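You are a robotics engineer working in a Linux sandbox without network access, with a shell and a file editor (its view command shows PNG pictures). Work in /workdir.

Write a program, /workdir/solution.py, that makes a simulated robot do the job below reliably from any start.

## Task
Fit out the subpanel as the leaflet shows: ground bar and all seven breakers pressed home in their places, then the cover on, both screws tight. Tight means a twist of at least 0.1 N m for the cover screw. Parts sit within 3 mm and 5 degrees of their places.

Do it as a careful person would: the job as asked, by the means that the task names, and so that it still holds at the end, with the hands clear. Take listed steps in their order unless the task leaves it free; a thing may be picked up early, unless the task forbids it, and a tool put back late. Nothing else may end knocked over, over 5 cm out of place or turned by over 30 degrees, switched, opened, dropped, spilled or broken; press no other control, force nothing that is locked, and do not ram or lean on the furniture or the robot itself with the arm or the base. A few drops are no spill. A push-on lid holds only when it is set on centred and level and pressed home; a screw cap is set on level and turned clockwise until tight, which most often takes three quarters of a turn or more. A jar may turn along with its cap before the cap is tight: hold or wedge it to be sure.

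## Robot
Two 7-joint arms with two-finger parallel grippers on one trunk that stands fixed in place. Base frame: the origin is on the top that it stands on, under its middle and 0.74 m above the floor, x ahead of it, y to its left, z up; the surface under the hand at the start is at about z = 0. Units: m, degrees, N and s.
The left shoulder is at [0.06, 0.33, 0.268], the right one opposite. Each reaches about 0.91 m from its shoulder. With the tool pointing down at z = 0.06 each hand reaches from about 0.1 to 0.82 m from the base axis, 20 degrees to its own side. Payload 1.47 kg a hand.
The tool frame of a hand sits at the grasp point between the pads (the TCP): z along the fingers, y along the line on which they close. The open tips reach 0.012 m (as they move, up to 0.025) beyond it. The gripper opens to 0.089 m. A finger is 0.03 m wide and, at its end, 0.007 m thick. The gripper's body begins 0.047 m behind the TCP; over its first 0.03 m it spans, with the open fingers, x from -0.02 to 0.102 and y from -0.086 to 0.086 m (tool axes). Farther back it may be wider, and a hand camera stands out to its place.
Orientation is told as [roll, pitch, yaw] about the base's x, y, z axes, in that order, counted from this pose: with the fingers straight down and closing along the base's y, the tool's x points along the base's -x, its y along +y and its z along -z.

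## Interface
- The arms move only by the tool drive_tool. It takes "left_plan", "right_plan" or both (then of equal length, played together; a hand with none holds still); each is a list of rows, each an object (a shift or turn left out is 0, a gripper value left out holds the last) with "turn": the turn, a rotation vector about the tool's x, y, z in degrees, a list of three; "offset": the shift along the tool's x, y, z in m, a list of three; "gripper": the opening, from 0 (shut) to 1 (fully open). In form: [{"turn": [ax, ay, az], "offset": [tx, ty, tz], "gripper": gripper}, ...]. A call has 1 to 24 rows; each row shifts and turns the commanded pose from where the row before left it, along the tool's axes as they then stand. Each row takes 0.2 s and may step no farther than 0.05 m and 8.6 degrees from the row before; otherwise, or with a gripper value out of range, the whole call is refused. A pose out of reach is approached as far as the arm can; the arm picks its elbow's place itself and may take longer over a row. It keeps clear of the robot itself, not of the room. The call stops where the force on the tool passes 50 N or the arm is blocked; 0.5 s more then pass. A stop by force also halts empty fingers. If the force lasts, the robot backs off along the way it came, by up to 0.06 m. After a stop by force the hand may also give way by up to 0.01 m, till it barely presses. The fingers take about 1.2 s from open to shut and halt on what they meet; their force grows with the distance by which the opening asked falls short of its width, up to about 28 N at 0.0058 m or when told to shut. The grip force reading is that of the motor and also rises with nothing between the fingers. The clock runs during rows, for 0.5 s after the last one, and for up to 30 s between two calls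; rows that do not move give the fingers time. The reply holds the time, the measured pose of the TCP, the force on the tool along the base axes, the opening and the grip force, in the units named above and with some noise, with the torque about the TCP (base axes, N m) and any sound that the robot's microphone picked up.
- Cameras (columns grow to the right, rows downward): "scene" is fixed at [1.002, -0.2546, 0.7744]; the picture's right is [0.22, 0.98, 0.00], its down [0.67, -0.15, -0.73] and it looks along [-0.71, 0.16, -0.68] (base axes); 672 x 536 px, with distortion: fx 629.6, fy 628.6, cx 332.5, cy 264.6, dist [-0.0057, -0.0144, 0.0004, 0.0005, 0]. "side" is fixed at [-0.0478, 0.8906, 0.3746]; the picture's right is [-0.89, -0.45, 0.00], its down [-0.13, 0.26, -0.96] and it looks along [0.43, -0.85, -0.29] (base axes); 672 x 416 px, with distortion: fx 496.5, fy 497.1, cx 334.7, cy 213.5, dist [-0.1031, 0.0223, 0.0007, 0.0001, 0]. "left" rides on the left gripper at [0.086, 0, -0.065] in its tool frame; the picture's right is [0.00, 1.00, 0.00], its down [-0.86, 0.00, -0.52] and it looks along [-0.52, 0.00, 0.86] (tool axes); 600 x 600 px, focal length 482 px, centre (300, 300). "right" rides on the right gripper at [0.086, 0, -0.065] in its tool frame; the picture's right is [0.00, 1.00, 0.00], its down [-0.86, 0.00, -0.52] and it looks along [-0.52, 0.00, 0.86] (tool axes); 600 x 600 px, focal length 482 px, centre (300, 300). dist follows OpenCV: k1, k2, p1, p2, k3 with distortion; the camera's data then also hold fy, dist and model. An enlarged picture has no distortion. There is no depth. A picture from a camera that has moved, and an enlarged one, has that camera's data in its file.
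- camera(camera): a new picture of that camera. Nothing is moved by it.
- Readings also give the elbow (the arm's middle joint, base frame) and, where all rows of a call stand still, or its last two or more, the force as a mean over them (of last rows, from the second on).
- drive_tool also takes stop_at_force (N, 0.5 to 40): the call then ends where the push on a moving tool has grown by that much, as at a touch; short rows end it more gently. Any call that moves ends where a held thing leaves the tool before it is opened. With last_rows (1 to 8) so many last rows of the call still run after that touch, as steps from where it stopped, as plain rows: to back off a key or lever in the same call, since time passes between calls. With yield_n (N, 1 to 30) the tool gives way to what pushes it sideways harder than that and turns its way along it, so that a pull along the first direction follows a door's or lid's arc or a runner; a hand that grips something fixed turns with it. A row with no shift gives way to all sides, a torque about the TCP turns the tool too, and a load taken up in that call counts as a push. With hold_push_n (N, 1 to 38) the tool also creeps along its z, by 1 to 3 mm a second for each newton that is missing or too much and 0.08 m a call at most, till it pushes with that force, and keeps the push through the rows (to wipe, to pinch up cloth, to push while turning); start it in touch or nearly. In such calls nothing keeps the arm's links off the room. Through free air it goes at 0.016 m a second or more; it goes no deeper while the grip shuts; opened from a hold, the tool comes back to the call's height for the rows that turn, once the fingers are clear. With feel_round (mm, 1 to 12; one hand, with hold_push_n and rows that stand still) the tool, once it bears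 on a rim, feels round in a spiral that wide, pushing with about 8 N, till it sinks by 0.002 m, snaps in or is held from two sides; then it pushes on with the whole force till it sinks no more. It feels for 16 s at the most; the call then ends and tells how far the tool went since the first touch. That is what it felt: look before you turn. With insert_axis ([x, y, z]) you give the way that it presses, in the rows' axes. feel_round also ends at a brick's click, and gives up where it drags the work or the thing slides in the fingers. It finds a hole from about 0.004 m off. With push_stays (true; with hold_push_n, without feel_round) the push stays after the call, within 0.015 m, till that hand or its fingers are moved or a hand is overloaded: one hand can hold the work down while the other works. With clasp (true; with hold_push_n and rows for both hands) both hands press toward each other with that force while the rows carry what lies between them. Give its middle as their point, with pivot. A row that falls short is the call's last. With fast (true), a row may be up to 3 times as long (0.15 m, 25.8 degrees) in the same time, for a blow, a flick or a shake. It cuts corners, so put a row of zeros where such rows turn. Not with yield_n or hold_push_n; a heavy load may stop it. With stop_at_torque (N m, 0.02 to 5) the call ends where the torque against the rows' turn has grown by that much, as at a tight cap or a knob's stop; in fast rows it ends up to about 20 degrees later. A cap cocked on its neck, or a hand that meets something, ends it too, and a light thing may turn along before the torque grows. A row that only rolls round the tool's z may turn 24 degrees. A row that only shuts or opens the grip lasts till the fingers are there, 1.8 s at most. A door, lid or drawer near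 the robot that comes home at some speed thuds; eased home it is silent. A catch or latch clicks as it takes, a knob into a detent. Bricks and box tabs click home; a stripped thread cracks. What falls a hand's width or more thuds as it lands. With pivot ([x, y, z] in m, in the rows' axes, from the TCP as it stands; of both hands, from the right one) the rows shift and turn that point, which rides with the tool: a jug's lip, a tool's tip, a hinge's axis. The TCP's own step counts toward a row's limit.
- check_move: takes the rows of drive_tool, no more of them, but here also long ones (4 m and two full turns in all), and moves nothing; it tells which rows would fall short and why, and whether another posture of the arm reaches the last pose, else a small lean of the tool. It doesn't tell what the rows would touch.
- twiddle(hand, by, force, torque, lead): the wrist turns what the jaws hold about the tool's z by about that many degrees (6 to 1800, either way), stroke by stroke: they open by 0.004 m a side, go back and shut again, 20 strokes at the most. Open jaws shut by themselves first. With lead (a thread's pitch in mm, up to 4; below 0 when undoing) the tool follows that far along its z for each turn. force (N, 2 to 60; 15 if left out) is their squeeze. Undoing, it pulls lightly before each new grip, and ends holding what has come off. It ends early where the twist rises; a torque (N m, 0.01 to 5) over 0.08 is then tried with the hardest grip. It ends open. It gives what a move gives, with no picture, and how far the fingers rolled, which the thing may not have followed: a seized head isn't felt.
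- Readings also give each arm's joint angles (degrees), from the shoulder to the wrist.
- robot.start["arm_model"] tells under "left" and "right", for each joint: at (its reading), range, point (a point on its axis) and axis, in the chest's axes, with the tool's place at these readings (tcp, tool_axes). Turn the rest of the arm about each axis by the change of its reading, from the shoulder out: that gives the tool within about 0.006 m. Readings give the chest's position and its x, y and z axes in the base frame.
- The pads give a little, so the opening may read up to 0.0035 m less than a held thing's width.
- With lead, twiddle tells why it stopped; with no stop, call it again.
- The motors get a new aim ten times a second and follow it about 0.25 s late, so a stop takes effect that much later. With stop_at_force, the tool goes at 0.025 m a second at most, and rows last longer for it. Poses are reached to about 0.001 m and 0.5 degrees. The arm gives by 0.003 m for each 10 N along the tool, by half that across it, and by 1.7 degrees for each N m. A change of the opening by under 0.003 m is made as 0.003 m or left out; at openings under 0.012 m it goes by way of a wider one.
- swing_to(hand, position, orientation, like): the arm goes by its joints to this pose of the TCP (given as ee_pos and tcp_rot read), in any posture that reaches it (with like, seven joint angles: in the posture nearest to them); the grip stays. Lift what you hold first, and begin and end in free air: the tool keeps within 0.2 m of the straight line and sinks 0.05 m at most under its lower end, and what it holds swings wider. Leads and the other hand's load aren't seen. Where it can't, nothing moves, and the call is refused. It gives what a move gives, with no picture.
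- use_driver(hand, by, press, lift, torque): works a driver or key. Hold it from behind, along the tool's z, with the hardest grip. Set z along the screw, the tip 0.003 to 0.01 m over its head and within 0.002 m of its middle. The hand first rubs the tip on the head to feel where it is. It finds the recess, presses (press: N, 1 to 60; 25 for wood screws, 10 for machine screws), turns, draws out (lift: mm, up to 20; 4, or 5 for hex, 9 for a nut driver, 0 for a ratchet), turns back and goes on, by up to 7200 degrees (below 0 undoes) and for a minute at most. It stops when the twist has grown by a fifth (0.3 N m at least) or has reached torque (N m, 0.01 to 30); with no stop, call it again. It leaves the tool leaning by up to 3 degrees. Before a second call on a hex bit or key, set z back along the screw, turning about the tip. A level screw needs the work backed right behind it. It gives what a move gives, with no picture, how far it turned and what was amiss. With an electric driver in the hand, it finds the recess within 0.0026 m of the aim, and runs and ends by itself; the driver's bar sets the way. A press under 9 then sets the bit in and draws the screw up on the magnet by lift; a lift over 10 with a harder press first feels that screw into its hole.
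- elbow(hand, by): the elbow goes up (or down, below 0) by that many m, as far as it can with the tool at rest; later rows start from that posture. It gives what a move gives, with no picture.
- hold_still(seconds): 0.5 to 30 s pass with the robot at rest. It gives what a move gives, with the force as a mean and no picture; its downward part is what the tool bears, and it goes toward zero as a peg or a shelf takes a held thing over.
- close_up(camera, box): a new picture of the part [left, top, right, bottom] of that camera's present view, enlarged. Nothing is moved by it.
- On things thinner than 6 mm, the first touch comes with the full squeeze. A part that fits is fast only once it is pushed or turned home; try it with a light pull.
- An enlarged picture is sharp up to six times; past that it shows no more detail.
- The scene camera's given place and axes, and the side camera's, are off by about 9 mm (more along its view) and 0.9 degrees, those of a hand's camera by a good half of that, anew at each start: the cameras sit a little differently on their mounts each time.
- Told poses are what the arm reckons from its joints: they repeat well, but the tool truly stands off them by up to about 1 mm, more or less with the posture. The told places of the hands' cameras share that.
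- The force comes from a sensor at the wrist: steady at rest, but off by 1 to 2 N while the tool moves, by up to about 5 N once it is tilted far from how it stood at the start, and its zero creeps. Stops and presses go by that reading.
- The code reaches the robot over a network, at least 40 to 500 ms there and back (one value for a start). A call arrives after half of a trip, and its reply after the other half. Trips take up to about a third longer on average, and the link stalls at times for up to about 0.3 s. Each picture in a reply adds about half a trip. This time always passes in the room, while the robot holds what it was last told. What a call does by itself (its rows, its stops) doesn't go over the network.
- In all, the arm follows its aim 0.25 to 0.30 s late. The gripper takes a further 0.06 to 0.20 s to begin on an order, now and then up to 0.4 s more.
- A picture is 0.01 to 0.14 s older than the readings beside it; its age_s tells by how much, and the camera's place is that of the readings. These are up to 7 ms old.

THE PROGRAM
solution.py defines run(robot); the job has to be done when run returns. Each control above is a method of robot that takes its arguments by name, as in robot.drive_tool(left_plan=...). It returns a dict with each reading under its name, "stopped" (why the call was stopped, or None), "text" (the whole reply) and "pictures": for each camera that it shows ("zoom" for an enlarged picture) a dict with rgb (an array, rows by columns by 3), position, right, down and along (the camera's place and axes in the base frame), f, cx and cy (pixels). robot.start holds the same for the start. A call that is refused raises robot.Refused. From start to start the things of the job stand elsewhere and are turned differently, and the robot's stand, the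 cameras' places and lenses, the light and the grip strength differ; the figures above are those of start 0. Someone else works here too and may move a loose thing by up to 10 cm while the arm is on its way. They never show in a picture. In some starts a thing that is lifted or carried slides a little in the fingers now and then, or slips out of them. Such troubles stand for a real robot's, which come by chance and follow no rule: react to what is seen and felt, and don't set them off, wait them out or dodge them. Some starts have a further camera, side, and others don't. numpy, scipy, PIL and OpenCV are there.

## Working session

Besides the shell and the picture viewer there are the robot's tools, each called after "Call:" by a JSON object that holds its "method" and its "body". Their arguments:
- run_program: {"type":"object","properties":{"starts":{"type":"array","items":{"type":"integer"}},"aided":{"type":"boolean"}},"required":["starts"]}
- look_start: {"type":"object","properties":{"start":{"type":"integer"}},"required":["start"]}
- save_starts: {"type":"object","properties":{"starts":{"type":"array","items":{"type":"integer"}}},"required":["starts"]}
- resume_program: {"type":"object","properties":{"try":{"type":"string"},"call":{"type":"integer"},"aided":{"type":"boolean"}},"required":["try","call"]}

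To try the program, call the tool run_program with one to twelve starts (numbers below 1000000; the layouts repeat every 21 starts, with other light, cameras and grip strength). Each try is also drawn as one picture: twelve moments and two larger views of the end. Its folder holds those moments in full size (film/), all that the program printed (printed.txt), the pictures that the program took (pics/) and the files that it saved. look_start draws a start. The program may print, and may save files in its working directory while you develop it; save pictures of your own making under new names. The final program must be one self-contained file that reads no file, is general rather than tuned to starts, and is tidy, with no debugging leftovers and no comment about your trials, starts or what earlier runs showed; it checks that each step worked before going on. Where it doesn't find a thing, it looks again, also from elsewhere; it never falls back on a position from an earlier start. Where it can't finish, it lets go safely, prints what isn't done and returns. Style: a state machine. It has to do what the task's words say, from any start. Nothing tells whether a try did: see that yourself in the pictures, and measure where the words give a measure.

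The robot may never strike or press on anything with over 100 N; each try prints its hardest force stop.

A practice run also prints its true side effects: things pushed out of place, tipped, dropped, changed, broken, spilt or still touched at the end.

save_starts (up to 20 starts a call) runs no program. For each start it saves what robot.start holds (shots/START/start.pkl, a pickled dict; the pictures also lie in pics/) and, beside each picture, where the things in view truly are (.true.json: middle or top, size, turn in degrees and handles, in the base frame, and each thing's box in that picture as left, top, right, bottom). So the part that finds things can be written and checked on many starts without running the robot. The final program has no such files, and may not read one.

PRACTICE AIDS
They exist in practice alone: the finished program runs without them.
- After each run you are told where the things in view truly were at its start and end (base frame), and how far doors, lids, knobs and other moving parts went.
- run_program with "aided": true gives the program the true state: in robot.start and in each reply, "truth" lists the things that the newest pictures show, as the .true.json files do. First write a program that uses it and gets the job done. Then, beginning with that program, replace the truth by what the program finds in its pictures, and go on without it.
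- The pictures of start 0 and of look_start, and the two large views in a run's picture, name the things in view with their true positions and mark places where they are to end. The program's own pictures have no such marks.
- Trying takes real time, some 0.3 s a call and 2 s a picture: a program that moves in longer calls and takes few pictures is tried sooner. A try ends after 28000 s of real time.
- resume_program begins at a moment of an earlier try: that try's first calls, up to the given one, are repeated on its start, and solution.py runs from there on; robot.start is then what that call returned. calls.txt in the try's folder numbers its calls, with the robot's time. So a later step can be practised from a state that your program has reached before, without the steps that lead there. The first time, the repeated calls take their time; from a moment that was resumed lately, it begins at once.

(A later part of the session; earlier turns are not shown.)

```bash
cd /workdir/dev/src; cat 55_mover.py 56_worker.py 58_plans.py
```

```text
# ------------------------------------------------------------------------------------------------
# Free postures, and ways between them
# ------------------------------------------------------------------------------------------------

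MARGIN = 0.03       # the gap kept from everything on the way


class Mover(Hand):
    """A hand that plans its own way past what stands on the bench and past its partner."""

    def __init__(self, link, name):
        super().__init__(link, name)
        self.world = self.partner = None
        self.load = self.grasp = None
        self.dice = np.random.default_rng(0)

    def links(self, q):
        centres, radius = self.arm.layout(q[None])[1][0], self.arm.ball_radius
        return np.eye(4), np.stack([centres - 0.9 * radius[:, None], centres + 0.9 * radius[:, None]], 1)

    def body(self, q=None):
        tool = self.tool if q is None else self.arm.layout(q[None])[0][0]
        held = [(tool @ inverse(self.grasp.G), self.load.shape.boxes)] if self.load else []
        return [self.links(self.q if q is None else q), (tool, hand_boxes(self.opening)), *held]

    def in_view(self):
        return [self.links(self.q), *self.partner.body()[:2]]

    def room(self, *more, floor=0.04, without=None):
        """What this arm keeps clear of. Small things may lie anywhere on the bench, hence the floor."""
        shoulder = shift(*self.partner.arm.shoulder[:2]), SHOULDER
        return Solids([*self.world.obstacles(without), shoulder, slab(floor), *more])

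    def arm_gap(self, q, room):
        """For each posture, how near the arm's links come to the room or to its own hand."""
        T, balls = self.arm.layout(q)
        radius = self.arm.ball_radius
        upper = np.einsum("nki,nij->nkj", balls[:, :6] - T[:, None, :3, 3], T[:, :3, :3])
        own = Solids([(np.eye(4), hand_boxes(OPEN)[:-1])]).gap_to_points(upper) - radius[:6] + 0.02
        return np.hstack([room.gap_to_points(balls[:, 3:]) - radius[3:], own]).min(1)

    def hand_gap(self, T, room, opening=None):
        """For each pose of the tool, how near the hand and its load come to the room."""
        gaps = [room.gap_to_boxes(T, hand_boxes(self.opening if opening is None else opening))]
        if self.load:
            gaps.append(room.gap_to_boxes(T @ inverse(self.grasp.G), self.load.shape.boxes))
        return np.hstack(gaps).min(1)

    def clearance(self, q, room):
        return np.minimum(self.arm_gap(q, room), self.hand_gap(self.arm.layout(q)[0], room))

    def postures(self, targets, room, then=None):
        """For each target the easiest posture with the arm clear, and its cost (infinite if there is none).

        With `then`, the arm also has to get from there to these poses.
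        """
        swivels = (0, 0.7, -0.7, 1.4, -1.4)
        q = np.vstack([self.arm.seeds(np.asarray(targets), swivel) for swivel in swivels])
        cost, first = np.zeros(len(q)), None
        for goals in (targets,) if then is None else (targets, then):
            q, reached = self.arm.solve(np.tile(goals, (len(swivels), 1, 1)), q)
            gaps = self.arm_gap(q, room)
            strain = self.arm.strain(q) + 30 * np.maximum(MARGIN - gaps, 0)
            cost = np.maximum(cost, np.where(reached & (gaps > 0.008), strain, np.inf))
            first = q if first is None else first
        cost = (cost + 0.08 * np.linalg.norm(first - self.q, axis=1)).reshape(len(swivels), -1)
        best = cost.argmin(0), np.arange(len(targets))
        return first.reshape(len(swivels), -1, 7)[best], cost[best]

    def route(self, goal, room, shunned):
        """Postures to swing through: the shortest chain of free legs that does not set out for a `shunned` one."""
        ends = np.array([self.q, goal])
        tools = self.arm.layout(ends)[0]
        end_gaps = self.clearance(ends, room)

        def free(a, b):
            q = np.linspace(a, b, int(np.abs(a - b).max() / 0.05) + 3)
            away = np.linalg.norm(self.arm.layout(q)[0][:, None, :3, 3] - tools[:, :3, 3], axis=2)
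            needed = np.minimum(end_gaps - 0.3 * np.abs(end_gaps) - 0.002 + 0.2 * away, MARGIN).min(1)
            return (self.clearance(q, room) >= needed).all()

        if not shunned and free(*ends):
            return [goal]
        drawn_back = [move for T in tools for back in (0.06, 0.15) for move in (T @ shift(z=-back), raised(T, back))]
        stops = self.arm.solve(np.array(drawn_back), np.repeat(ends, 4, axis=0))[0]
        blends = ends[0] + self.dice.random((80, 1)) * (ends[1] - ends[0]) + self.dice.normal(0, 0.35, (80, 7))
        stops = np.vstack([stops, np.clip(blends - (0, 0.4, 0, 0, 0, 0, 0), *(self.arm.limits.T * 0.95))])
        usable = self.arm.strain(stops) < max(self.arm.strain(ends).max() + 1, 5)
        nodes = np.vstack([ends, stops[usable & (self.clearance(stops, room) > min(end_gaps.min(), MARGIN))]])
        length = np.linalg.norm(nodes[:, None] - nodes, axis=2) + 0.5
        for stop in shunned:
            length[0, np.abs(nodes - stop).max(1) < 0.5 * np.abs(ends[0] - stop).max()] = 0
        checked = set()
        while len(checked) < 250:
            before = dijkstra(length, indices=0, return_predecessors=True)[1]
            if before[1] < 0:
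                break
            chain = [1]
            while chain[0] != 0:
                chain.insert(0, before[chain[0]])
            for leg in zip(chain, chain[1:]):
                if leg not in checked:
                    checked.add(leg)
                    if not free(*nodes[list(leg)]):
                        length[leg] = 0
                        break
            else:
                return list(nodes[chain[1:]])
        return None

    def pieces(self, start, end):
        """The stops that cut a leg into pieces that swing_to takes as straight enough."""
        path = np.linspace(start, end, 13)
        points = self.arm.layout(path)[0][:, :3, 3]
        bow = np.linalg.norm(points - np.linspace(points[0], points[-1], 13), axis=1).max()
        if bow > 0.15 or min(points[0, 2], points[-1, 2]) - points[:, 2].min() > 0.035:
            return self.pieces(start, path[6]) + self.pieces(path[6], end)
        return [end]

    def follow(self, leg):
        """Swing along one leg. False if the arm has taken up another posture on the way."""
        for stop in self.pieces(self.q, leg):
            self.swing(stop)
            if np.abs(self.q - stop).max() > 0.7:
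                return False
        return True

    def travel(self, goal, meeting=False):
        """Go to a posture. Unless the hands are to meet, the partner makes way if it has to."""
        target, shunned = self.arm.layout(goal[None])[0][0], []
        crowded = self.clearance(goal[None], Solids(self.partner.body()))[0] < MARGIN
        for _ in range(5):
            if crowded and not meeting:
                self.partner.park()
            chain = self.route(goal, self.room(*self.partner.body()), shunned)
            crowded = not chain
            for leg in chain or ():
                try:
                    if not self.follow(leg):
                        break
                except Refusal:
                    crowded, shunned = True, shunned + [leg]
                    break
            if distance(self.tool, target) < 5 * MM and angle_between(self.tool, target) < 3:
                return
        raise Refusal(f"the {self.name} arm finds no free way")

    def park(self):
        side = np.sign(self.arm.shoulder[1])
        place = shift(0.3, side * 0.55, 0.36) @ turn("z", 180 + side * 40) @ DOWN
        if distance(self.tool, place) > 0.02:
            self.travel(self.postures([place], Solids())[0][0], meeting=True)

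    def viewpoint(self, target, away, slants=(0, 15, -15, 31, 45), yaws=range(0, 360, 30), wanted=None):
        """The cost of the best posture from which the camera looks at the target, and that posture.

        A slant is the camera's angle from the vertical; the first one listed is preferred. The
        more of the `wanted` points are in view, the better.
        """
        choices = list(itertools.product(yaws, slants))
        cameras = np.array([shift(*target) @ turn("z", yaw) @ turn("y", CAMERA_LEAN - slant) @ DOWN
                            @ pose(CAMERA_MOUNT[:3, :3]) @ shift(z=-away) for yaw, slant in choices])
        tools, room = cameras @ inverse(CAMERA_MOUNT), self.room()
        q, cost = self.postures(tools, room)
        cost[self.hand_gap(tools, room, OPEN) < MARGIN / 2] = np.inf
        wanted = target + 0.03 * (CORNERS[::2] - (0.5, 0.5, 0)) if wanted is None else wanted
        for k in np.flatnonzero(np.isfinite(cost)):
            local = apply(inverse(cameras[k]), wanted)
            blockers = Solids(self.world.blockers() + [self.links(q[k]), (tools[k], finger_boxes(OPEN)[:6])])
            seen = (np.abs(local[:, :2]).max(1) < 0.58 * local[:, 2]) & ~blockers.hide(wanted, cameras[k, :3, 3])
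            cost[k] += 6 * (1 - seen.mean()) + ((choices[k][1] - slants[0]) / 22) ** 2
        return cost.min(), q[cost.argmin()]


# ------------------------------------------------------------------------------------------------
# Handling things
# ------------------------------------------------------------------------------------------------

LEAST_SHARE = {"cover": 0.5, "bar": 0.65}       # of a thing's edges that a close view has to show
SLIDES = [np.eye(4), shift(z=5 * MM), shift(x=5 * MM), shift(x=-5 * MM), shift(z=-5 * MM), shift(z=10 * MM),
          turn("y", 10), turn("y", -10)]


class Worker(Mover):
    """A hand that closes in on things, holds them and lets them go."""

    def __init__(self, link, name):
        super().__init__(link, name)
        self.way_out = None     # the pose to which it draws back from close quarters
        self.holding_at = 0.0

    @property
    def held(self):
        """The pose of the load."""
        return self.tool @ inverse(self.grasp.G)

    def look_at(self, thing):
        """A picture of the thing, enlarged if the thing is small."""
        return self.look(thing.middle, 0.09) if thing.kind == "screw" else self.look()

    def reach(self, target, within, **options):
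        """Move straight, and once more if the arm's friction has left it short. Gives the reason of a stop."""
        stopped = self.line(target, **options)
        if not stopped and distance(self.tool, target) > within:
            stopped = self.line(target, **options)
        return stopped

    def move(self, target, within=3 * MM, **options):
        stopped = self.reach(target, within, **options)
        if stopped or distance(self.tool, target) > 5 * MM:
            raise Setback(f"the {self.name} hand was stopped: {stopped or 'it is out of reach'}")

    def adjust(self, target, within=0.4 * MM):
        """A small move that should touch nothing."""
        if distance(self.tool, target) > 0.035 or angle_between(self.tool, target) > 20:
            raise Setback(f"the {self.name} hand is too far from where it should be")
        self.move(target, within, stop_at_force=12.0)

    def steady(self, target, points, within):
        """The joints come to rest a little off. Move again until these points of the load are over their places."""
        points = apply(inverse(self.grasp.G), points)
        for _ in range(20):
            if np.abs(apply(self.tool, points) - apply(target, points))[:, :2].max() < within:
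                break
            self.line(shift(*self.dice.normal(0, 0.2 * MM, 3)) @ target, stop_at_force=12.0)

    def feel(self, target, force=4.0, step=4 * MM):
        """Go gently towards the target until something is touched. Gives the way that is left."""
        self.reach(target, 0.6 * MM, step=step, stop_at_force=force)
        return distance(self.tool, target)

    def close_in(self, start, target):
        """Go from the start of a straight approach to its end, and remember the way out."""
        self.way_out = self.tool
        self.adjust(start, 2 * MM)
        self.way_out = start
        if self.feel(target) > 2 * MM:
            raise Setback(f"something is in the way of the {self.name} hand")

    def back_out(self):
        way_out, self.way_out = self.way_out, None
        if way_out is not None:
            self.move(way_out)

    def close_on(self, thing, grasp):
        """Close with full force, but no farther: if the thing slips, the fingers should not catch it by a corner."""
        self.grip(grasp.width - grasp.slack - 3.5 * MM)
        if abs(self.opening - grasp.width) > grasp.slack:
            closed_to = self.opening
            self.grip(grasp.opening)
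            raise Setback(f"the {self.name} hand has missed the {thing.name} and closed to {closed_to / MM:.0f} mm")
        self.load, self.grasp, self.holding_at = thing, grasp, self.opening

    def still_holds(self):
        return self.opening > max(self.holding_at - 4 * MM, 2 * MM)

    def let_go(self):
        """Open and draw back. Gives the thing that was held."""
        thing, grasp = self.load, self.grasp
        thing.T = self.held
        self.load = self.grasp = None
        self.grip(grasp.opening)
        self.back_out()
        return thing

    def locate_load(self, shot):
        """The load's pose by a picture, or None. It is sought farther off only if it is not where it should be."""
        thing, shape = self.load, self.load.shape
        if not self.still_holds():
            raise Setback(f"the {thing.name} has left the {self.name} hand")
        if thing.kind == "screw":       # too little of it shows, unless this hand has it by the head
            return held_screw(shot, self.held) if shot.hand is self and 8 * MM < self.opening < 13 * MM else self.held
        pads, others = self.tool @ shift(z=tip_reach(self.opening) - 5 * MM), [self.world.panel.solid]
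        thing.T, share = fit(shape, self.held, [shot], spread(1, 1, 1, 0.6, 1.5, 0.6), pads, NEAR, others)
        needed = max(share + 0.12, 0.55)
        for slide in SLIDES if share < 0.75 else ():
            start = pads @ slide @ inverse(pads) @ self.held
            T, found = fit(shape, start, [shot], spread(3, 1, 3, 0.6, 5, 0.6), pads, WIDE, others)
            if found > needed:
                thing.T, share, needed = T, found, found + 0.03
        if share < LEAST_SHARE.get(thing.kind, 0.6):
            return None
        thing.settle([shot], others)
        return thing.T

    def measure_grasp(self, viewer=None):
        """See, by its own camera or the viewer's, how the load sits in the fingers. Gives the picture if it does show that."""
        self.load.T = self.held
        shot = (viewer or self).look_at(self.load)
        T = self.locate_load(shot)
        if T is None:
            return None
        self.grasp = self.grasp._replace(G=inverse(T) @ self.tool)
        return shot

    def press(self, until):
        """Push along the tool, harder if need be, until that many snaps have been heard. Then ease off."""
        for force in (30.0, 38.0, 38.0):
            self.drive([{}] * 8, hold_push_n=force)
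            if self.link.snaps >= until:
                break
        self.drive([{}] * 6, hold_push_n=2.0)


# ------------------------------------------------------------------------------------------------
# Choosing how to pick a thing up, and where the hands meet to pass it on
# ------------------------------------------------------------------------------------------------

HOVER = 0.06        # how far from a grasp the hand stops for its last look
APPROACH = 0.085    # and how far above a seat


class Plan(NamedTuple):
    cost: float
    hand: Mover
    grasp: Grasp
    posture: np.ndarray
    seat: np.ndarray = None


def cheapest(plans, what):
    best = min(plans, key=lambda plan: plan.cost, default=None)
    if best is None or not np.isfinite(best.cost):
        raise Setback(f"there is no way to {what}")
    return best


def ways_to_seat(hand, step, grasps):
    """Plans that bring a part, held in one of these grasps, to its seat."""
    options = [(grasp, step.seat @ step.entry @ turn("z", yaw)) for grasp in grasps for yaw in step.yaws]
    targets, room = np.array([hand.world.panel.T @ seat @ grasp.G for grasp, seat in options]), hand.room(floor=0)
    postures, strains = hand.postures(raised(targets, APPROACH), room, targets)
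    gaps = Solids([hand.world.panel.solid]).gap_to_boxes(targets, hand_boxes(grasps[0].width))[:, 2:].min(1)
    return [Plan(grasp.cost + strain, hand, grasp, q, seat)
            for (grasp, seat), strain, q, gap in zip(options, strains, postures, gaps) if np.isfinite(strain) and gap > 0]


class Handling:
    """For one step: the grasps in which each hand can fit the part, and those from which it can take one."""

    def __init__(self, step, hands, fitters):
        self.holds, self.finals, self.vices = HOLDS[step.kind], {}, {}
        for hand in hands:
            plans = ways_to_seat(hand, step, self.holds.final) if hand in fitters else []
            best = {id(plan.grasp): plan for plan in sorted(plans, key=lambda plan: -plan.cost)}.values()
            self.finals[hand] = [plan.grasp._replace(cost=plan.cost) for plan in best]
            self.vices[hand] = [grasp for grasp in self.holds.others if beside(grasp, self.finals[hand])]

    def onward(self, hand, grasp):
        """The grasps that the partner may take next, and the handovers that are then still to come."""
        finals = beside(grasp, self.finals[hand.partner])
        if finals:
            return finals, 0
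        fitter = hand if self.finals[hand] else hand.partner
        return beside(grasp, self.vices[fitter]), 1 if fitter is hand else 2

    def effort(self, hand, grasp):
        """The cost of all that lies between this grasp and the seat."""
        for final in self.finals[hand]:
            if final.G is grasp.G:
                return final.cost
        grasps, more = self.onward(hand, grasp)
        return grasp.cost + (1.3 * (1 + more) + min(grasp.cost for grasp in grasps) + 0.5 * more if grasps else 8)


def above(T, height):
    """The tool's pose lifted as steeply as it can be with the fingers sliding along what they hold."""
    way = np.array((0, 0, 1)) - T[2, 1] * T[:3, 1]
    return shift(*height * way / np.linalg.norm(way)) @ T


def ways_to_pick(hand, thing, grasps, clutter, handling):
    """Plans for the best of these grasps that the hand can lower onto the thing."""
    room, litter, own = hand.room(floor=-0.05, without=thing), Solids([(np.eye(4), clutter)]), Solids([thing.solid])
    options = []
    for grasp in grasps:
        T = thing.T @ grasp.G
        lean = tilt_of(T @ DOWN)
        if lean > 50 or apply(T, corners_of(finger_boxes(grasp.width)[:4]))[..., 2].min() < 0.6 * MM:
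            continue
        way_in = np.array([above(T, height) for height in (1.2 * MM, 0.01, HOVER / 2, HOVER)])
        for narrow in (0.007, 0.0):
            tried = grasp._replace(play=grasp.play - narrow)
            boxes = hand_boxes(tried.opening)
            gap = room.gap_to_boxes(way_in, boxes, 0.008).min()
            if gap < 1.5 * MM or own.gap_to_boxes(way_in, boxes, 1 * MM).min() < 0:
                break
            tight = 250 * (narrow + 0.008 - gap) + 5 * (litter.gap_to_boxes(T[None], boxes).min() < 1.5 * MM)
            options.append((lean / 20 + tight, tried))
    options = sorted(options, key=lambda option: option[0] + option[1].cost)[:150]
    if not options:
        return []
    targets = np.array([thing.T @ grasp.G for _, grasp in options])
    postures, strains = hand.postures([above(T, HOVER) for T in targets], hand.room(floor=0), targets)
    return [Plan(cost + strain + handling.effort(hand, grasp), hand, grasp, q)
            for (cost, grasp), strain, q in zip(options, strains, postures) if np.isfinite(strain)]


def plan_meeting(giver, taker, grasps):
    """The giver's posture and the taker's plan for passing the load on with one of these grasps."""
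    world, dice, count = giver.world, giver.dice, 30000
    giver_room, taker_room = giver.room(), taker.room()
    choice = dice.integers(len(grasps), size=count)
    places = np.tile(np.eye(4), (count, 1, 1))
    places[:, :3, :3] = Rotation.random(count, dice).as_matrix()
    places[:, :3, 3] = dice.uniform((0.2, -0.3, 0.12), (0.45, 0.3, 0.3), (count, 3))
    gives, takes = places @ giver.grasp.G, places @ np.array([grasp.G for grasp in grasps])[choice]

    # Should the load slip, it had better fall a short way, and onto the bench beside the panel.
    aside = np.abs(apply(inverse(world.panel.T), places[:, :3, 3])[:, 1])
    cost = np.array([grasp.cost for grasp in grasps])[choice] + 5 * places[:, 2, 3] + 2 * ((aside < 0.19) | (aside > 0.42))
    rough = cost.copy()
    for hand, T in ((giver, gives), (taker, takes)):
        wrist = T[:, :3, 3] - 0.25 * T[:, :3, 2]
        rough += 8 * np.linalg.norm(wrist - (0.33, 0.75 * hand.arm.shoulder[1], 0.36), axis=1)
    keep = np.argsort(rough)[:1000]
    gaps = np.minimum(giver.hand_gap(gives[keep], giver_room), taker.hand_gap(takes[keep], taker_room, OPEN))
    keep = keep[gaps > MARGIN / 2][:120]
    gives, takes, back = gives[keep], takes[keep], shift(z=-HOVER)
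    giving, giver_strain = giver.postures(gives, giver_room, gives @ back)
    taking, taker_strain = taker.postures(takes @ back, taker_room, takes)
    cost = cost[keep] + giver_strain + taker_strain
    for k in np.argsort(cost)[:np.isfinite(cost).sum()]:
        closed_in = taker.arm.solve(takes[k:k + 1], taking[k:k + 1])[0]
        if min(taker.arm_gap(closed_in, Solids(giver.body(giving[k])))[0],
               giver.arm_gap(giving[k:k + 1], Solids(taker.body(closed_in[0])))[0]) > MARGIN / 2:
            return giving[k], Plan(cost[k], taker, grasps[choice[keep[k]]], taking[k])
    raise Setback("the hands find no place to meet")


def places_to_set_down(hand):
    """Poses of the tool, with postures above them, that lay the load down in the open; the best first."""
    world, shape, G = hand.world, hand.load.shape, hand.grasp.G
    upright = (turn("z", 180) @ DOWN @ inverse(G))
    upright = shift(*-apply(upright, shape.middle)) @ upright
    upright = raised(upright, -min(apply(upright, corners_of(shape.boxes))[..., 2].min(),
                                   apply(upright @ G, corners_of(finger_boxes(hand.opening)))[..., 2].min()))
    lies = [T for T in (shape.resting(up) for up in shape.ups) if tilt_of(T @ G @ DOWN) < 55]
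    lying = min(lies, key=lambda T: tilt_of(T @ G @ DOWN), default=upright)
    low, high = world.work_area()
    spots = np.mgrid[0.2:0.56:0.03, low[1] + 0.1:high[1] - 0.1:0.03, 0.03:0.04].reshape(3, -1).T
    room = hand.room(floor=-0.2)
    cost = 4 * np.linalg.norm(spots - hand.tool[:3, 3], axis=1) + 60 * np.maximum(0.09 + shape.radius - room.gap_to_points(spots), 0)
    places = []
    while len(places) < 6 and np.isfinite(cost.min()):
        spot = spots[cost.argmin()]
        cost[np.linalg.norm(spots - spot, axis=1) < 0.05] = np.inf
        targets = np.array([shift(*spot[:2]) @ turn("z", yaw) @ lying @ G for yaw in range(0, 360, 30)])
        postures, strains = hand.postures(raised(targets, HOVER + 0.02), room, targets)
        strains[hand.hand_gap(targets, room, hand.grasp.opening) < 0.01] = np.inf
        if np.isfinite(strains.min()):
            places.append((targets[strains.argmin()], postures[strains.argmin()]))
    return places
```

```bash
cd /workdir/dev/src; cat 59_survey.py; sed -n 1,290p 60_job.py
```

```text
# ------------------------------------------------------------------------------------------------
# Looking round
# ------------------------------------------------------------------------------------------------

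def go_and_see(hands, target, away, **options):
    """Bring the camera that gets there best to a view of the target. Gives its hand, or None."""
    for hand in hands:
        if hand.opening < 0.07:
            hand.grip(OPEN)
    views = [(*hand.viewpoint(np.asarray(target, float), away, **options), hand) for hand in hands]
    for cost, posture, hand in sorted(views, key=lambda view: view[0]):
        with contextlib.suppress(Refusal):
            if np.isfinite(cost):
                hand.travel(posture)
                return hand
    return None


def view_of(hands, target, away, **options):
    """The same, from farther off if need be."""
    return go_and_see(hands, target, away, **options) or go_and_see(hands, target, away + 0.1, **options)


def views_round(hands, target, away, span=None):
    """Up to three pictures of a place from well apart; with a `span`, enlarged to that width."""
    shots, yaws = [], np.arange(0, 360, 30)
    for slanting in (True, True, True, False):
        options = {"slants": (25, 15, 35), "yaws": yaws} if slanting else {"slants": (0, -15, 45)}
        hand = len(shots) < 3 and view_of(hands, target, away, **options)
        if hand:
            shots.append(hand.look(target, span) if span else hand.look())
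            yaws = yaws[np.cos(np.radians(yaws + 90 - heading(hand.tool[:3, 1]))) < 0.3]
    return shots


class Survey:
    """Pictures of the work area, each taken where most is still unseen, beginning near `first`."""

    def __init__(self, world, hands, first=None):
        self.world, self.hands, self.shots = world, hands, []
        low, high = world.work_area()
        grid = np.mgrid[low[0]:high[0]:0.03, low[1]:high[1]:0.03].reshape(2, -1).T
        self.points = np.c_[grid, np.full(len(grid), 4 * MM)]
        self.near = np.abs(grid[:, None] - grid).max(-1) < 0.2
        self.need = np.ones(len(grid))
        if first is not None:
            self.need += 20 * (np.linalg.norm(grid - first[:2], axis=1) < 0.13)

    def extend(self):
        """Take the next picture. False once there is no more to see."""
        blockers = Solids(self.world.blockers())
        above = self.points + np.arange(0, 0.27, 0.03)[:, None, None] * (0, 0, 1)
        self.need[blockers.gap_to_points(above).min(0) < 8 * MM] = 0
        while True:
            gain = self.near @ self.need
            if gain.max() < 6:
                return False
            group = self.near[gain.argmax()] & (self.need > 0)
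            target = np.average(self.points[group], axis=0, weights=self.need[group])
            self.need[group] *= 0.4
            hand = go_and_see(self.hands, target, 0.45, wanted=self.points[group])
            if hand:
                self.shots.append(hand.look())
                self.need[self.shots[-1].sees(self.points, blockers, 25)] = 0
                return True


CALIBRATION_VIEWS = (((0, 0, 0), 0.40, 180, 0), ((0, -0.07, 0), 0.36, 200, -10), ((-0.015, 0.06, 0), 0.34, 180, 25),
                     ((0, 0, 0), 0.36, 90, -5), ((0, 0, 0), 0.34, -100, 35))       # target, distance, yaw, slant


def views_of_panel(hand):
    """Pictures of the panel from different sides, slants and distances."""
    panel, shots = hand.world.panel.T, []
    ahead = heading(panel[:3, 3] - hand.arm.shoulder)
    for target, away, yaw, slant in CALIBRATION_VIEWS:
        if go_and_see([hand], apply(panel, target), away, slants=slant + np.array([0, 12, -12, 24]),
                      yaws=ahead + yaw + np.array([0, 15, -15])):
            shots.append(hand.look())
    return shots


# ------------------------------------------------------------------------------------------------
# The job, as a state machine
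# ------------------------------------------------------------------------------------------------

class Step(NamedTuple):
    kind: str
    place: str
    seat: np.ndarray        # in the panel's frame
    clear: float = 0.018    # the height above the seat at which the part touches nothing yet
    yaws: tuple = (0,)      # the turns in which it fits
    entry: np.ndarray = np.eye(4)       # how it is offered to the seat, if not straight


def slot(number):
    return shift(0, 0.098 - (number - 1) * SLOT_PITCH, 0.012)


PIN_HEIGHT, BAR_LEAN = 0.008, 16
STEPS = [Step("bar", "on its holder", shift(-0.062, 0, 0.030), 0.01, (0, 180), shift(z=PIN_HEIGHT) @ turn("y", BAR_LEAN)),
         Step("red", "in slots 1 and 2", slot(1.5)),
         *(Step(colour, f"in slot {number}", slot(number))
           for number, colour in enumerate(("yellow", "yellow", "blue", "green", "yellow", "blue"), 3)),
         Step("cover", "on the box", shift(z=RIM_HEIGHT), 0.03),
         *(Step("screw", f"in the {corner} corner", shift(x, y, 0.04), 0.028, tuple(range(0, 360, 45)))
           for corner, (x, y) in zip(("near", "far"), BOSSES))]

SCREW_LENGTH = 0.02
ASIDE = [(0, 0), (0, 0), (0.8, 0), (-0.8, 0), (0, 0.8), (0, -0.8), (1.6, 0), (-1.6, 0),
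         (1, 1), (-1, -1), (1, -1), (-1, 1), (2.4, 0), (-2.4, 0)]      # mm along the tool's x and y
HOLES = np.c_[BOSSES, (0, 0)]
WHOLE_BENCH = np.array([(0.1, -0.75), (0.62, 0.75)])
STANDING = spread(1.5, 1.5, 1, 0.15, 0.15, 0.3)


class Job:
    """Each state is a method that does one step, checks it and gives the next state.

    find_panel -> survey -> calibrate -> choose
    choose -> inspect or (search ->) examine -> pick -> regrip ... -> carry -> seat_... -> check -> choose
    choose -> tighten -> choose -> finish

    regrip may lead to set_down, and a check to press_home, shift_cover or examine.
    A Setback in any state leads to recover, and too many of them within one step to give_up.
    """

    def __init__(self, robot):
        self.link = Link(robot)
        self.hands = [Worker(self.link, "left"), Worker(self.link, "right")]
        self.world = World([hand.arm.shoulder for hand in self.hands])
        for hand, partner in zip(self.hands, self.hands[::-1]):
            hand.world, hand.partner = self.world, partner
        self.fitters = []           # the hands that reach the panel
        self.steps = list(STEPS)
        self.untightened = []
        self.resume = self.find_panel
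        self.setbacks = self.handovers = self.touch_ups = 0
        self.due = 0                # the count of snaps at which the present part is home
        self.overview = self.target = self.clutter = self.handling = self.seating = self.last_seen = None
        self.let_go_at = self.correction = None
        self.misfit = np.eye(4)     # how the present part sits off its seat
        self.missed, self.mistaken = [], []     # grasps that were tried, and places where a part was thought to lie

    def run(self):
        state = self.find_panel
        while state:
            try:
                state = state()
            except Setback as setback:
                print(f"Setback: {setback}.")
                self.setbacks += 1
                state = self.recover if self.setbacks <= 14 else self.give_up

    @property
    def step(self):
        return self.steps[0]

    @property
    def holder(self):
        return next((hand for hand in self.hands if hand.load), None)

    def view(self, target, away, hands, **options):
        """Bring one of these hands' cameras to a view of the target, from farther off if need be."""
        hand = view_of(hands, target, away, **options)
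        if not hand:
            raise Setback("there is no place to look from")
        return hand

    # ---- Getting to know the bench

    def find_panel(self):
        world, shots, shape = self.world, [], SHAPES["panel"]
        blockers = Solids(world.blockers())
        for y in (0.2, -0.15, 0.0, 0.45, -0.45):
            hand = go_and_see([self.hands[y < 0]], (0.33 + 0.01 * (self.setbacks % 5), y, 0), 0.45)
            shots += [hand.look()] if hand else []
            for _, *middle, _ in match_outline(OUTLINES["panel"], shots, WHOLE_BENCH, blockers, 2) if hand else ():
                away = {hand: np.linalg.norm(middle - hand.arm.shoulder[:2]) for hand in self.hands}
                self.fitters = [hand for hand in self.hands if away[hand] < max(0.66, min(away.values()) + MM)]
                shot = self.view((*middle, 0), 0.42, self.fitters).look()
                for _, x, y, yaw in match_outline(OUTLINES["panel"], [shot], middle + np.array([[-0.06], [0.06]]), blockers, 1):
                    T, share = max((panel_as_seen(shape.resting("+z", x, y, yaw + way), shot, world.blockers())
                                    for way in (0, 180)), key=lambda found: found[1])
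                    if share > 0.75:
                        world.panel, self.resume = Thing("panel", shape.settled(T)), self.survey
                        return self.survey
        raise Setback("the panel is not in sight")

    def survey(self):
        world = self.world
        self.overview = self.overview or Survey(world, self.fitters, world.panel.middle + (0.15, 0, 0))
        behind = world.panel.middle[:2] + np.array([(0.09, -0.15), (0.32, 0.15)])
        while self.overview.extend():
            world.leaflet = None
            found = search("leaflet", self.overview.shots, behind, world.blockers())
            world.leaflet = found[0] if found else None
        if world.leaflet is None:
            self.overview = None
            raise Setback("the leaflet is not in sight")
        self.resume = self.calibrate
        return self.calibrate

    def calibrate(self):
        world, panels = self.world, []
        for hand in self.fitters:
            hand.mount = CAMERA_MOUNT.copy()
            shots = views_of_panel(hand)
            T, share = world.panel.T, 0.0
            for _ in range(3):
                if len(shots) >= 3 and share < 0.9:
                    T, share = calibrate(hand, T, shots, world.blockers(without=world.panel))
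            if share < 0.8:
                raise Setback(f"the {hand.name} camera could not be set by the panel")
            panels.append(T)
        world.panel.T = between(panels[0], panels[-1], 0.5)
        for kind in ("cover", *BREAKERS, "bar", "block", "screw"):
            self.take_stock(kind, self.overview.shots, world.work_area())
        self.resume = self.choose
        return self.choose

    def missing(self, kind):
        return max(sum(step.kind == kind for step in self.steps), kind == "block") - len(self.world.all_of(kind))

    def take_stock(self, kind, shots, area):
        """Add the things of this kind that the pictures show, as far as some are missing."""
        if self.missing(kind) > 0:
            self.world.loose += search(kind, shots, area, self.world.blockers() + self.mistaken, self.missing(kind))

    def confirm(self, thing, shot):
        """Whether the picture shows the thing about as it lay. If so, its pose is brought up to date."""
        others = self.world.blockers(without=thing)
        T, share = best_fit(thing.shape, thing.shape.lookalikes(thing.T), [shot], others)
        if share < LEAST_SHARE.get(thing.kind, 0.6):
            return False
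        thing.T = T
        thing.settle([shot], others)
        return True

    def look_about(self, shot):
        """Bring what is known of the target's surroundings up to date."""
        world, near = self.world, self.target.middle
        neighbours = [thing for thing in world.loose if thing is not self.target and thing.kind not in ("screw", "block")
                      and np.linalg.norm(thing.middle - near) < 0.14]
        gone = [thing for thing in neighbours
                if shot.sees(apply(thing.T, corners_of(thing.shape.bounds)), Solids(world.blockers(without=thing))).mean() > 0.7
                and not self.confirm(thing, shot)]
        world.loose = [thing for thing in world.loose if thing not in gone]
        for thing in gone:
            self.take_stock(thing.kind, [shot], thing.middle[:2] + [[-0.14], [0.14]])
        self.clutter = clutter_near(near, shot, world.blockers())

    # ---- Getting hold of a part

    def choose(self):
        """Take a part that has just been lost, or one that lies in the way, or else the handiest."""
        if not self.steps:
            return self.tighten if self.untightened else self.finish
        kind = self.step.kind
        things = self.world.all_of(kind)
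        self.handling = Handling(self.step, self.hands, self.fitters)
        if not things or (self.missing(kind) > 0 and self.last_seen is not None):
            return self.search
        things = [thing for thing in things if self.world.over_panel(thing.middle)] or things
        self.target = min(things, key=lambda thing: min((plan.cost for plan in self.pick_plans(thing, [])), default=np.inf))
        return self.examine if self.setbacks or kind == "screw" else self.inspect

    def pick_plans(self, thing, clutter, makeshift=False):
        """The ways to pick the thing up; those like one that has failed come last."""
        grasps = makeshift_grasps(thing.kind) if makeshift else self.handling.holds.final + self.handling.holds.others
        plans = [plan for hand in self.fitters for plan in ways_to_pick(hand, thing, grasps, clutter, self.handling)]
        return [plan._replace(cost=plan.cost + 1.5 * sum(distance(T, thing.T @ plan.grasp.G) < 0.012
                                                         and angle_between(T, thing.T @ plan.grasp.G) < 12
                                                         for T in self.missed)) for plan in plans]

    def search(self):
        """Look over the bench piece by piece, beginning where the part was last seen."""
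        world, kind = self.world, self.step.kind
        places, self.last_seen = world.patches(self.last_seen), None
        for place in places:
            shots = views_round(self.fitters, place, 0.45 if kind == "cover" else 0.33)
            thing = world.hunt(kind, shots, place, PATCH, more=self.mistaken).find() if shots else None
            found = [thing] if thing else search(kind, shots, place[:2] + [[-PATCH], [PATCH]],
                                                 world.blockers() + self.mistaken) if shots else []
            if found:
                self.target = found[0]
                world.loose.append(self.target)
                return self.examine
        self.mistaken = []
        raise Setback(f"no {NAMES.get(kind, kind)} is in sight")

    def inspect(self):
        """One close look at a part that lies on the bench."""
        shot = self.view(self.target.middle, 0.36 if self.target.kind == "cover" else 0.23, self.fitters).look()
        if not self.confirm(self.target, shot):
            return self.examine
        self.look_about(shot)
        return self.pick

    def examine(self):
        """Close looks from several sides at a part that is small, or that may lie in any way."""
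        thing, world = self.target, self.world
        away, span, reach = {"cover": (0.38, None, 0.16), "screw": (0.2, 0.09, 0.03)}.get(thing.kind, (0.23, None, 0.1))
        shots = views_round(self.fitters, thing.middle, away, span)
        found = world.hunt(thing.kind, shots, thing.middle, reach, without=thing).find() if shots else None
        if not found:
            world.loose.remove(thing)
            self.last_seen = thing.middle
            self.mistaken.append(thing.solid)
            raise Setback(f"the {thing.name} is not where it was seen")
        thing.T, thing.trust = found.T, found.trust
        state = thing.kind not in ("cover", "screw") and self.verdict(world.panel.T @ self.step.seat, 0.014, 8)
        if state:
            world.loose.remove(thing)
            return state
        self.look_about(shots[-1].hand.look())
        return self.pick

    def pick(self):
        thing, world = self.target, self.world
        plans = self.pick_plans(thing, self.clutter)
        if all(plan.cost > 9 for plan in plans):
            plans += self.pick_plans(thing, self.clutter, makeshift=True)
        _, hand, grasp, posture, _ = cheapest(plans, f"pick up the {thing.name}")
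        self.missed.append(thing.T @ grasp.G)
        hand.grip(grasp.opening)
        hand.travel(posture)
        shot = hand.look_at(thing)
        if thing.kind == "screw":
            T = world.hunt(thing.kind, [shot], thing.middle, 0.02, without=thing).polish(thing.T, FLAT)
        else:
            T, share = fit(thing.shape, thing.T, [shot], others=world.blockers(without=thing))
            T = T if share > 0.45 else None
        if T is None or distance(T, thing.T) > 5 * MM or angle_between(T, thing.T) > 8:
            raise Setback(f"the {thing.name} does not lie as it did")
        thing.T = T
        hand.close_in(above(T @ grasp.G, HOVER), T @ grasp.G)
        hand.close_on(thing, grasp)
        world.loose.remove(thing)
        self.last_seen, self.handovers, self.touch_ups, self.due = thing.middle, 0, 0, self.link.snaps + 1
        hand.way_out = raised(hand.tool, HOVER + 0.02)
        hand.back_out()
        return self.regrip

    def regrip(self):
        """Pass the part from hand to hand until it is held as it has to be fitted."""
        giver, taker = self.holder, self.holder.partner
        thing = giver.load
        if giver in self.fitters:
            if not giver.measure_grasp():
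                return self.set_down
            if self.handling.holds.is_final(giver.grasp) and ways_to_seat(giver, self.step, [giver.grasp]):
                return self.carry
        grasps, _ = self.handling.onward(giver, giver.grasp)
        if not grasps or self.handovers > 6:
            return self.set_down
        self.handovers += 1
        posture, plan = plan_meeting(giver, taker, grasps)
        grasp, planned = plan.grasp, giver.grasp.G
        taker.grip(grasp.opening)
        giver.travel(posture)
        taker.travel(plan.posture, meeting=True)
        if not [viewer for viewer in (giver, taker) if viewer in self.fitters and giver.measure_grasp(viewer)]:
            return self.set_down
        if angle_between(planned, giver.grasp.G) > 15 or not beside(giver.grasp, [grasp], 1 * MM):
            return self.regrip
        taker.close_in(giver.held @ grasp.G @ shift(z=-HOVER), giver.held @ grasp.G)
        taker.close_on(thing, grasp)
        taker.way_out, giver.way_out = None, giver.tool @ shift(z=-HOVER)
        giver.let_go()
        return self.regrip
```

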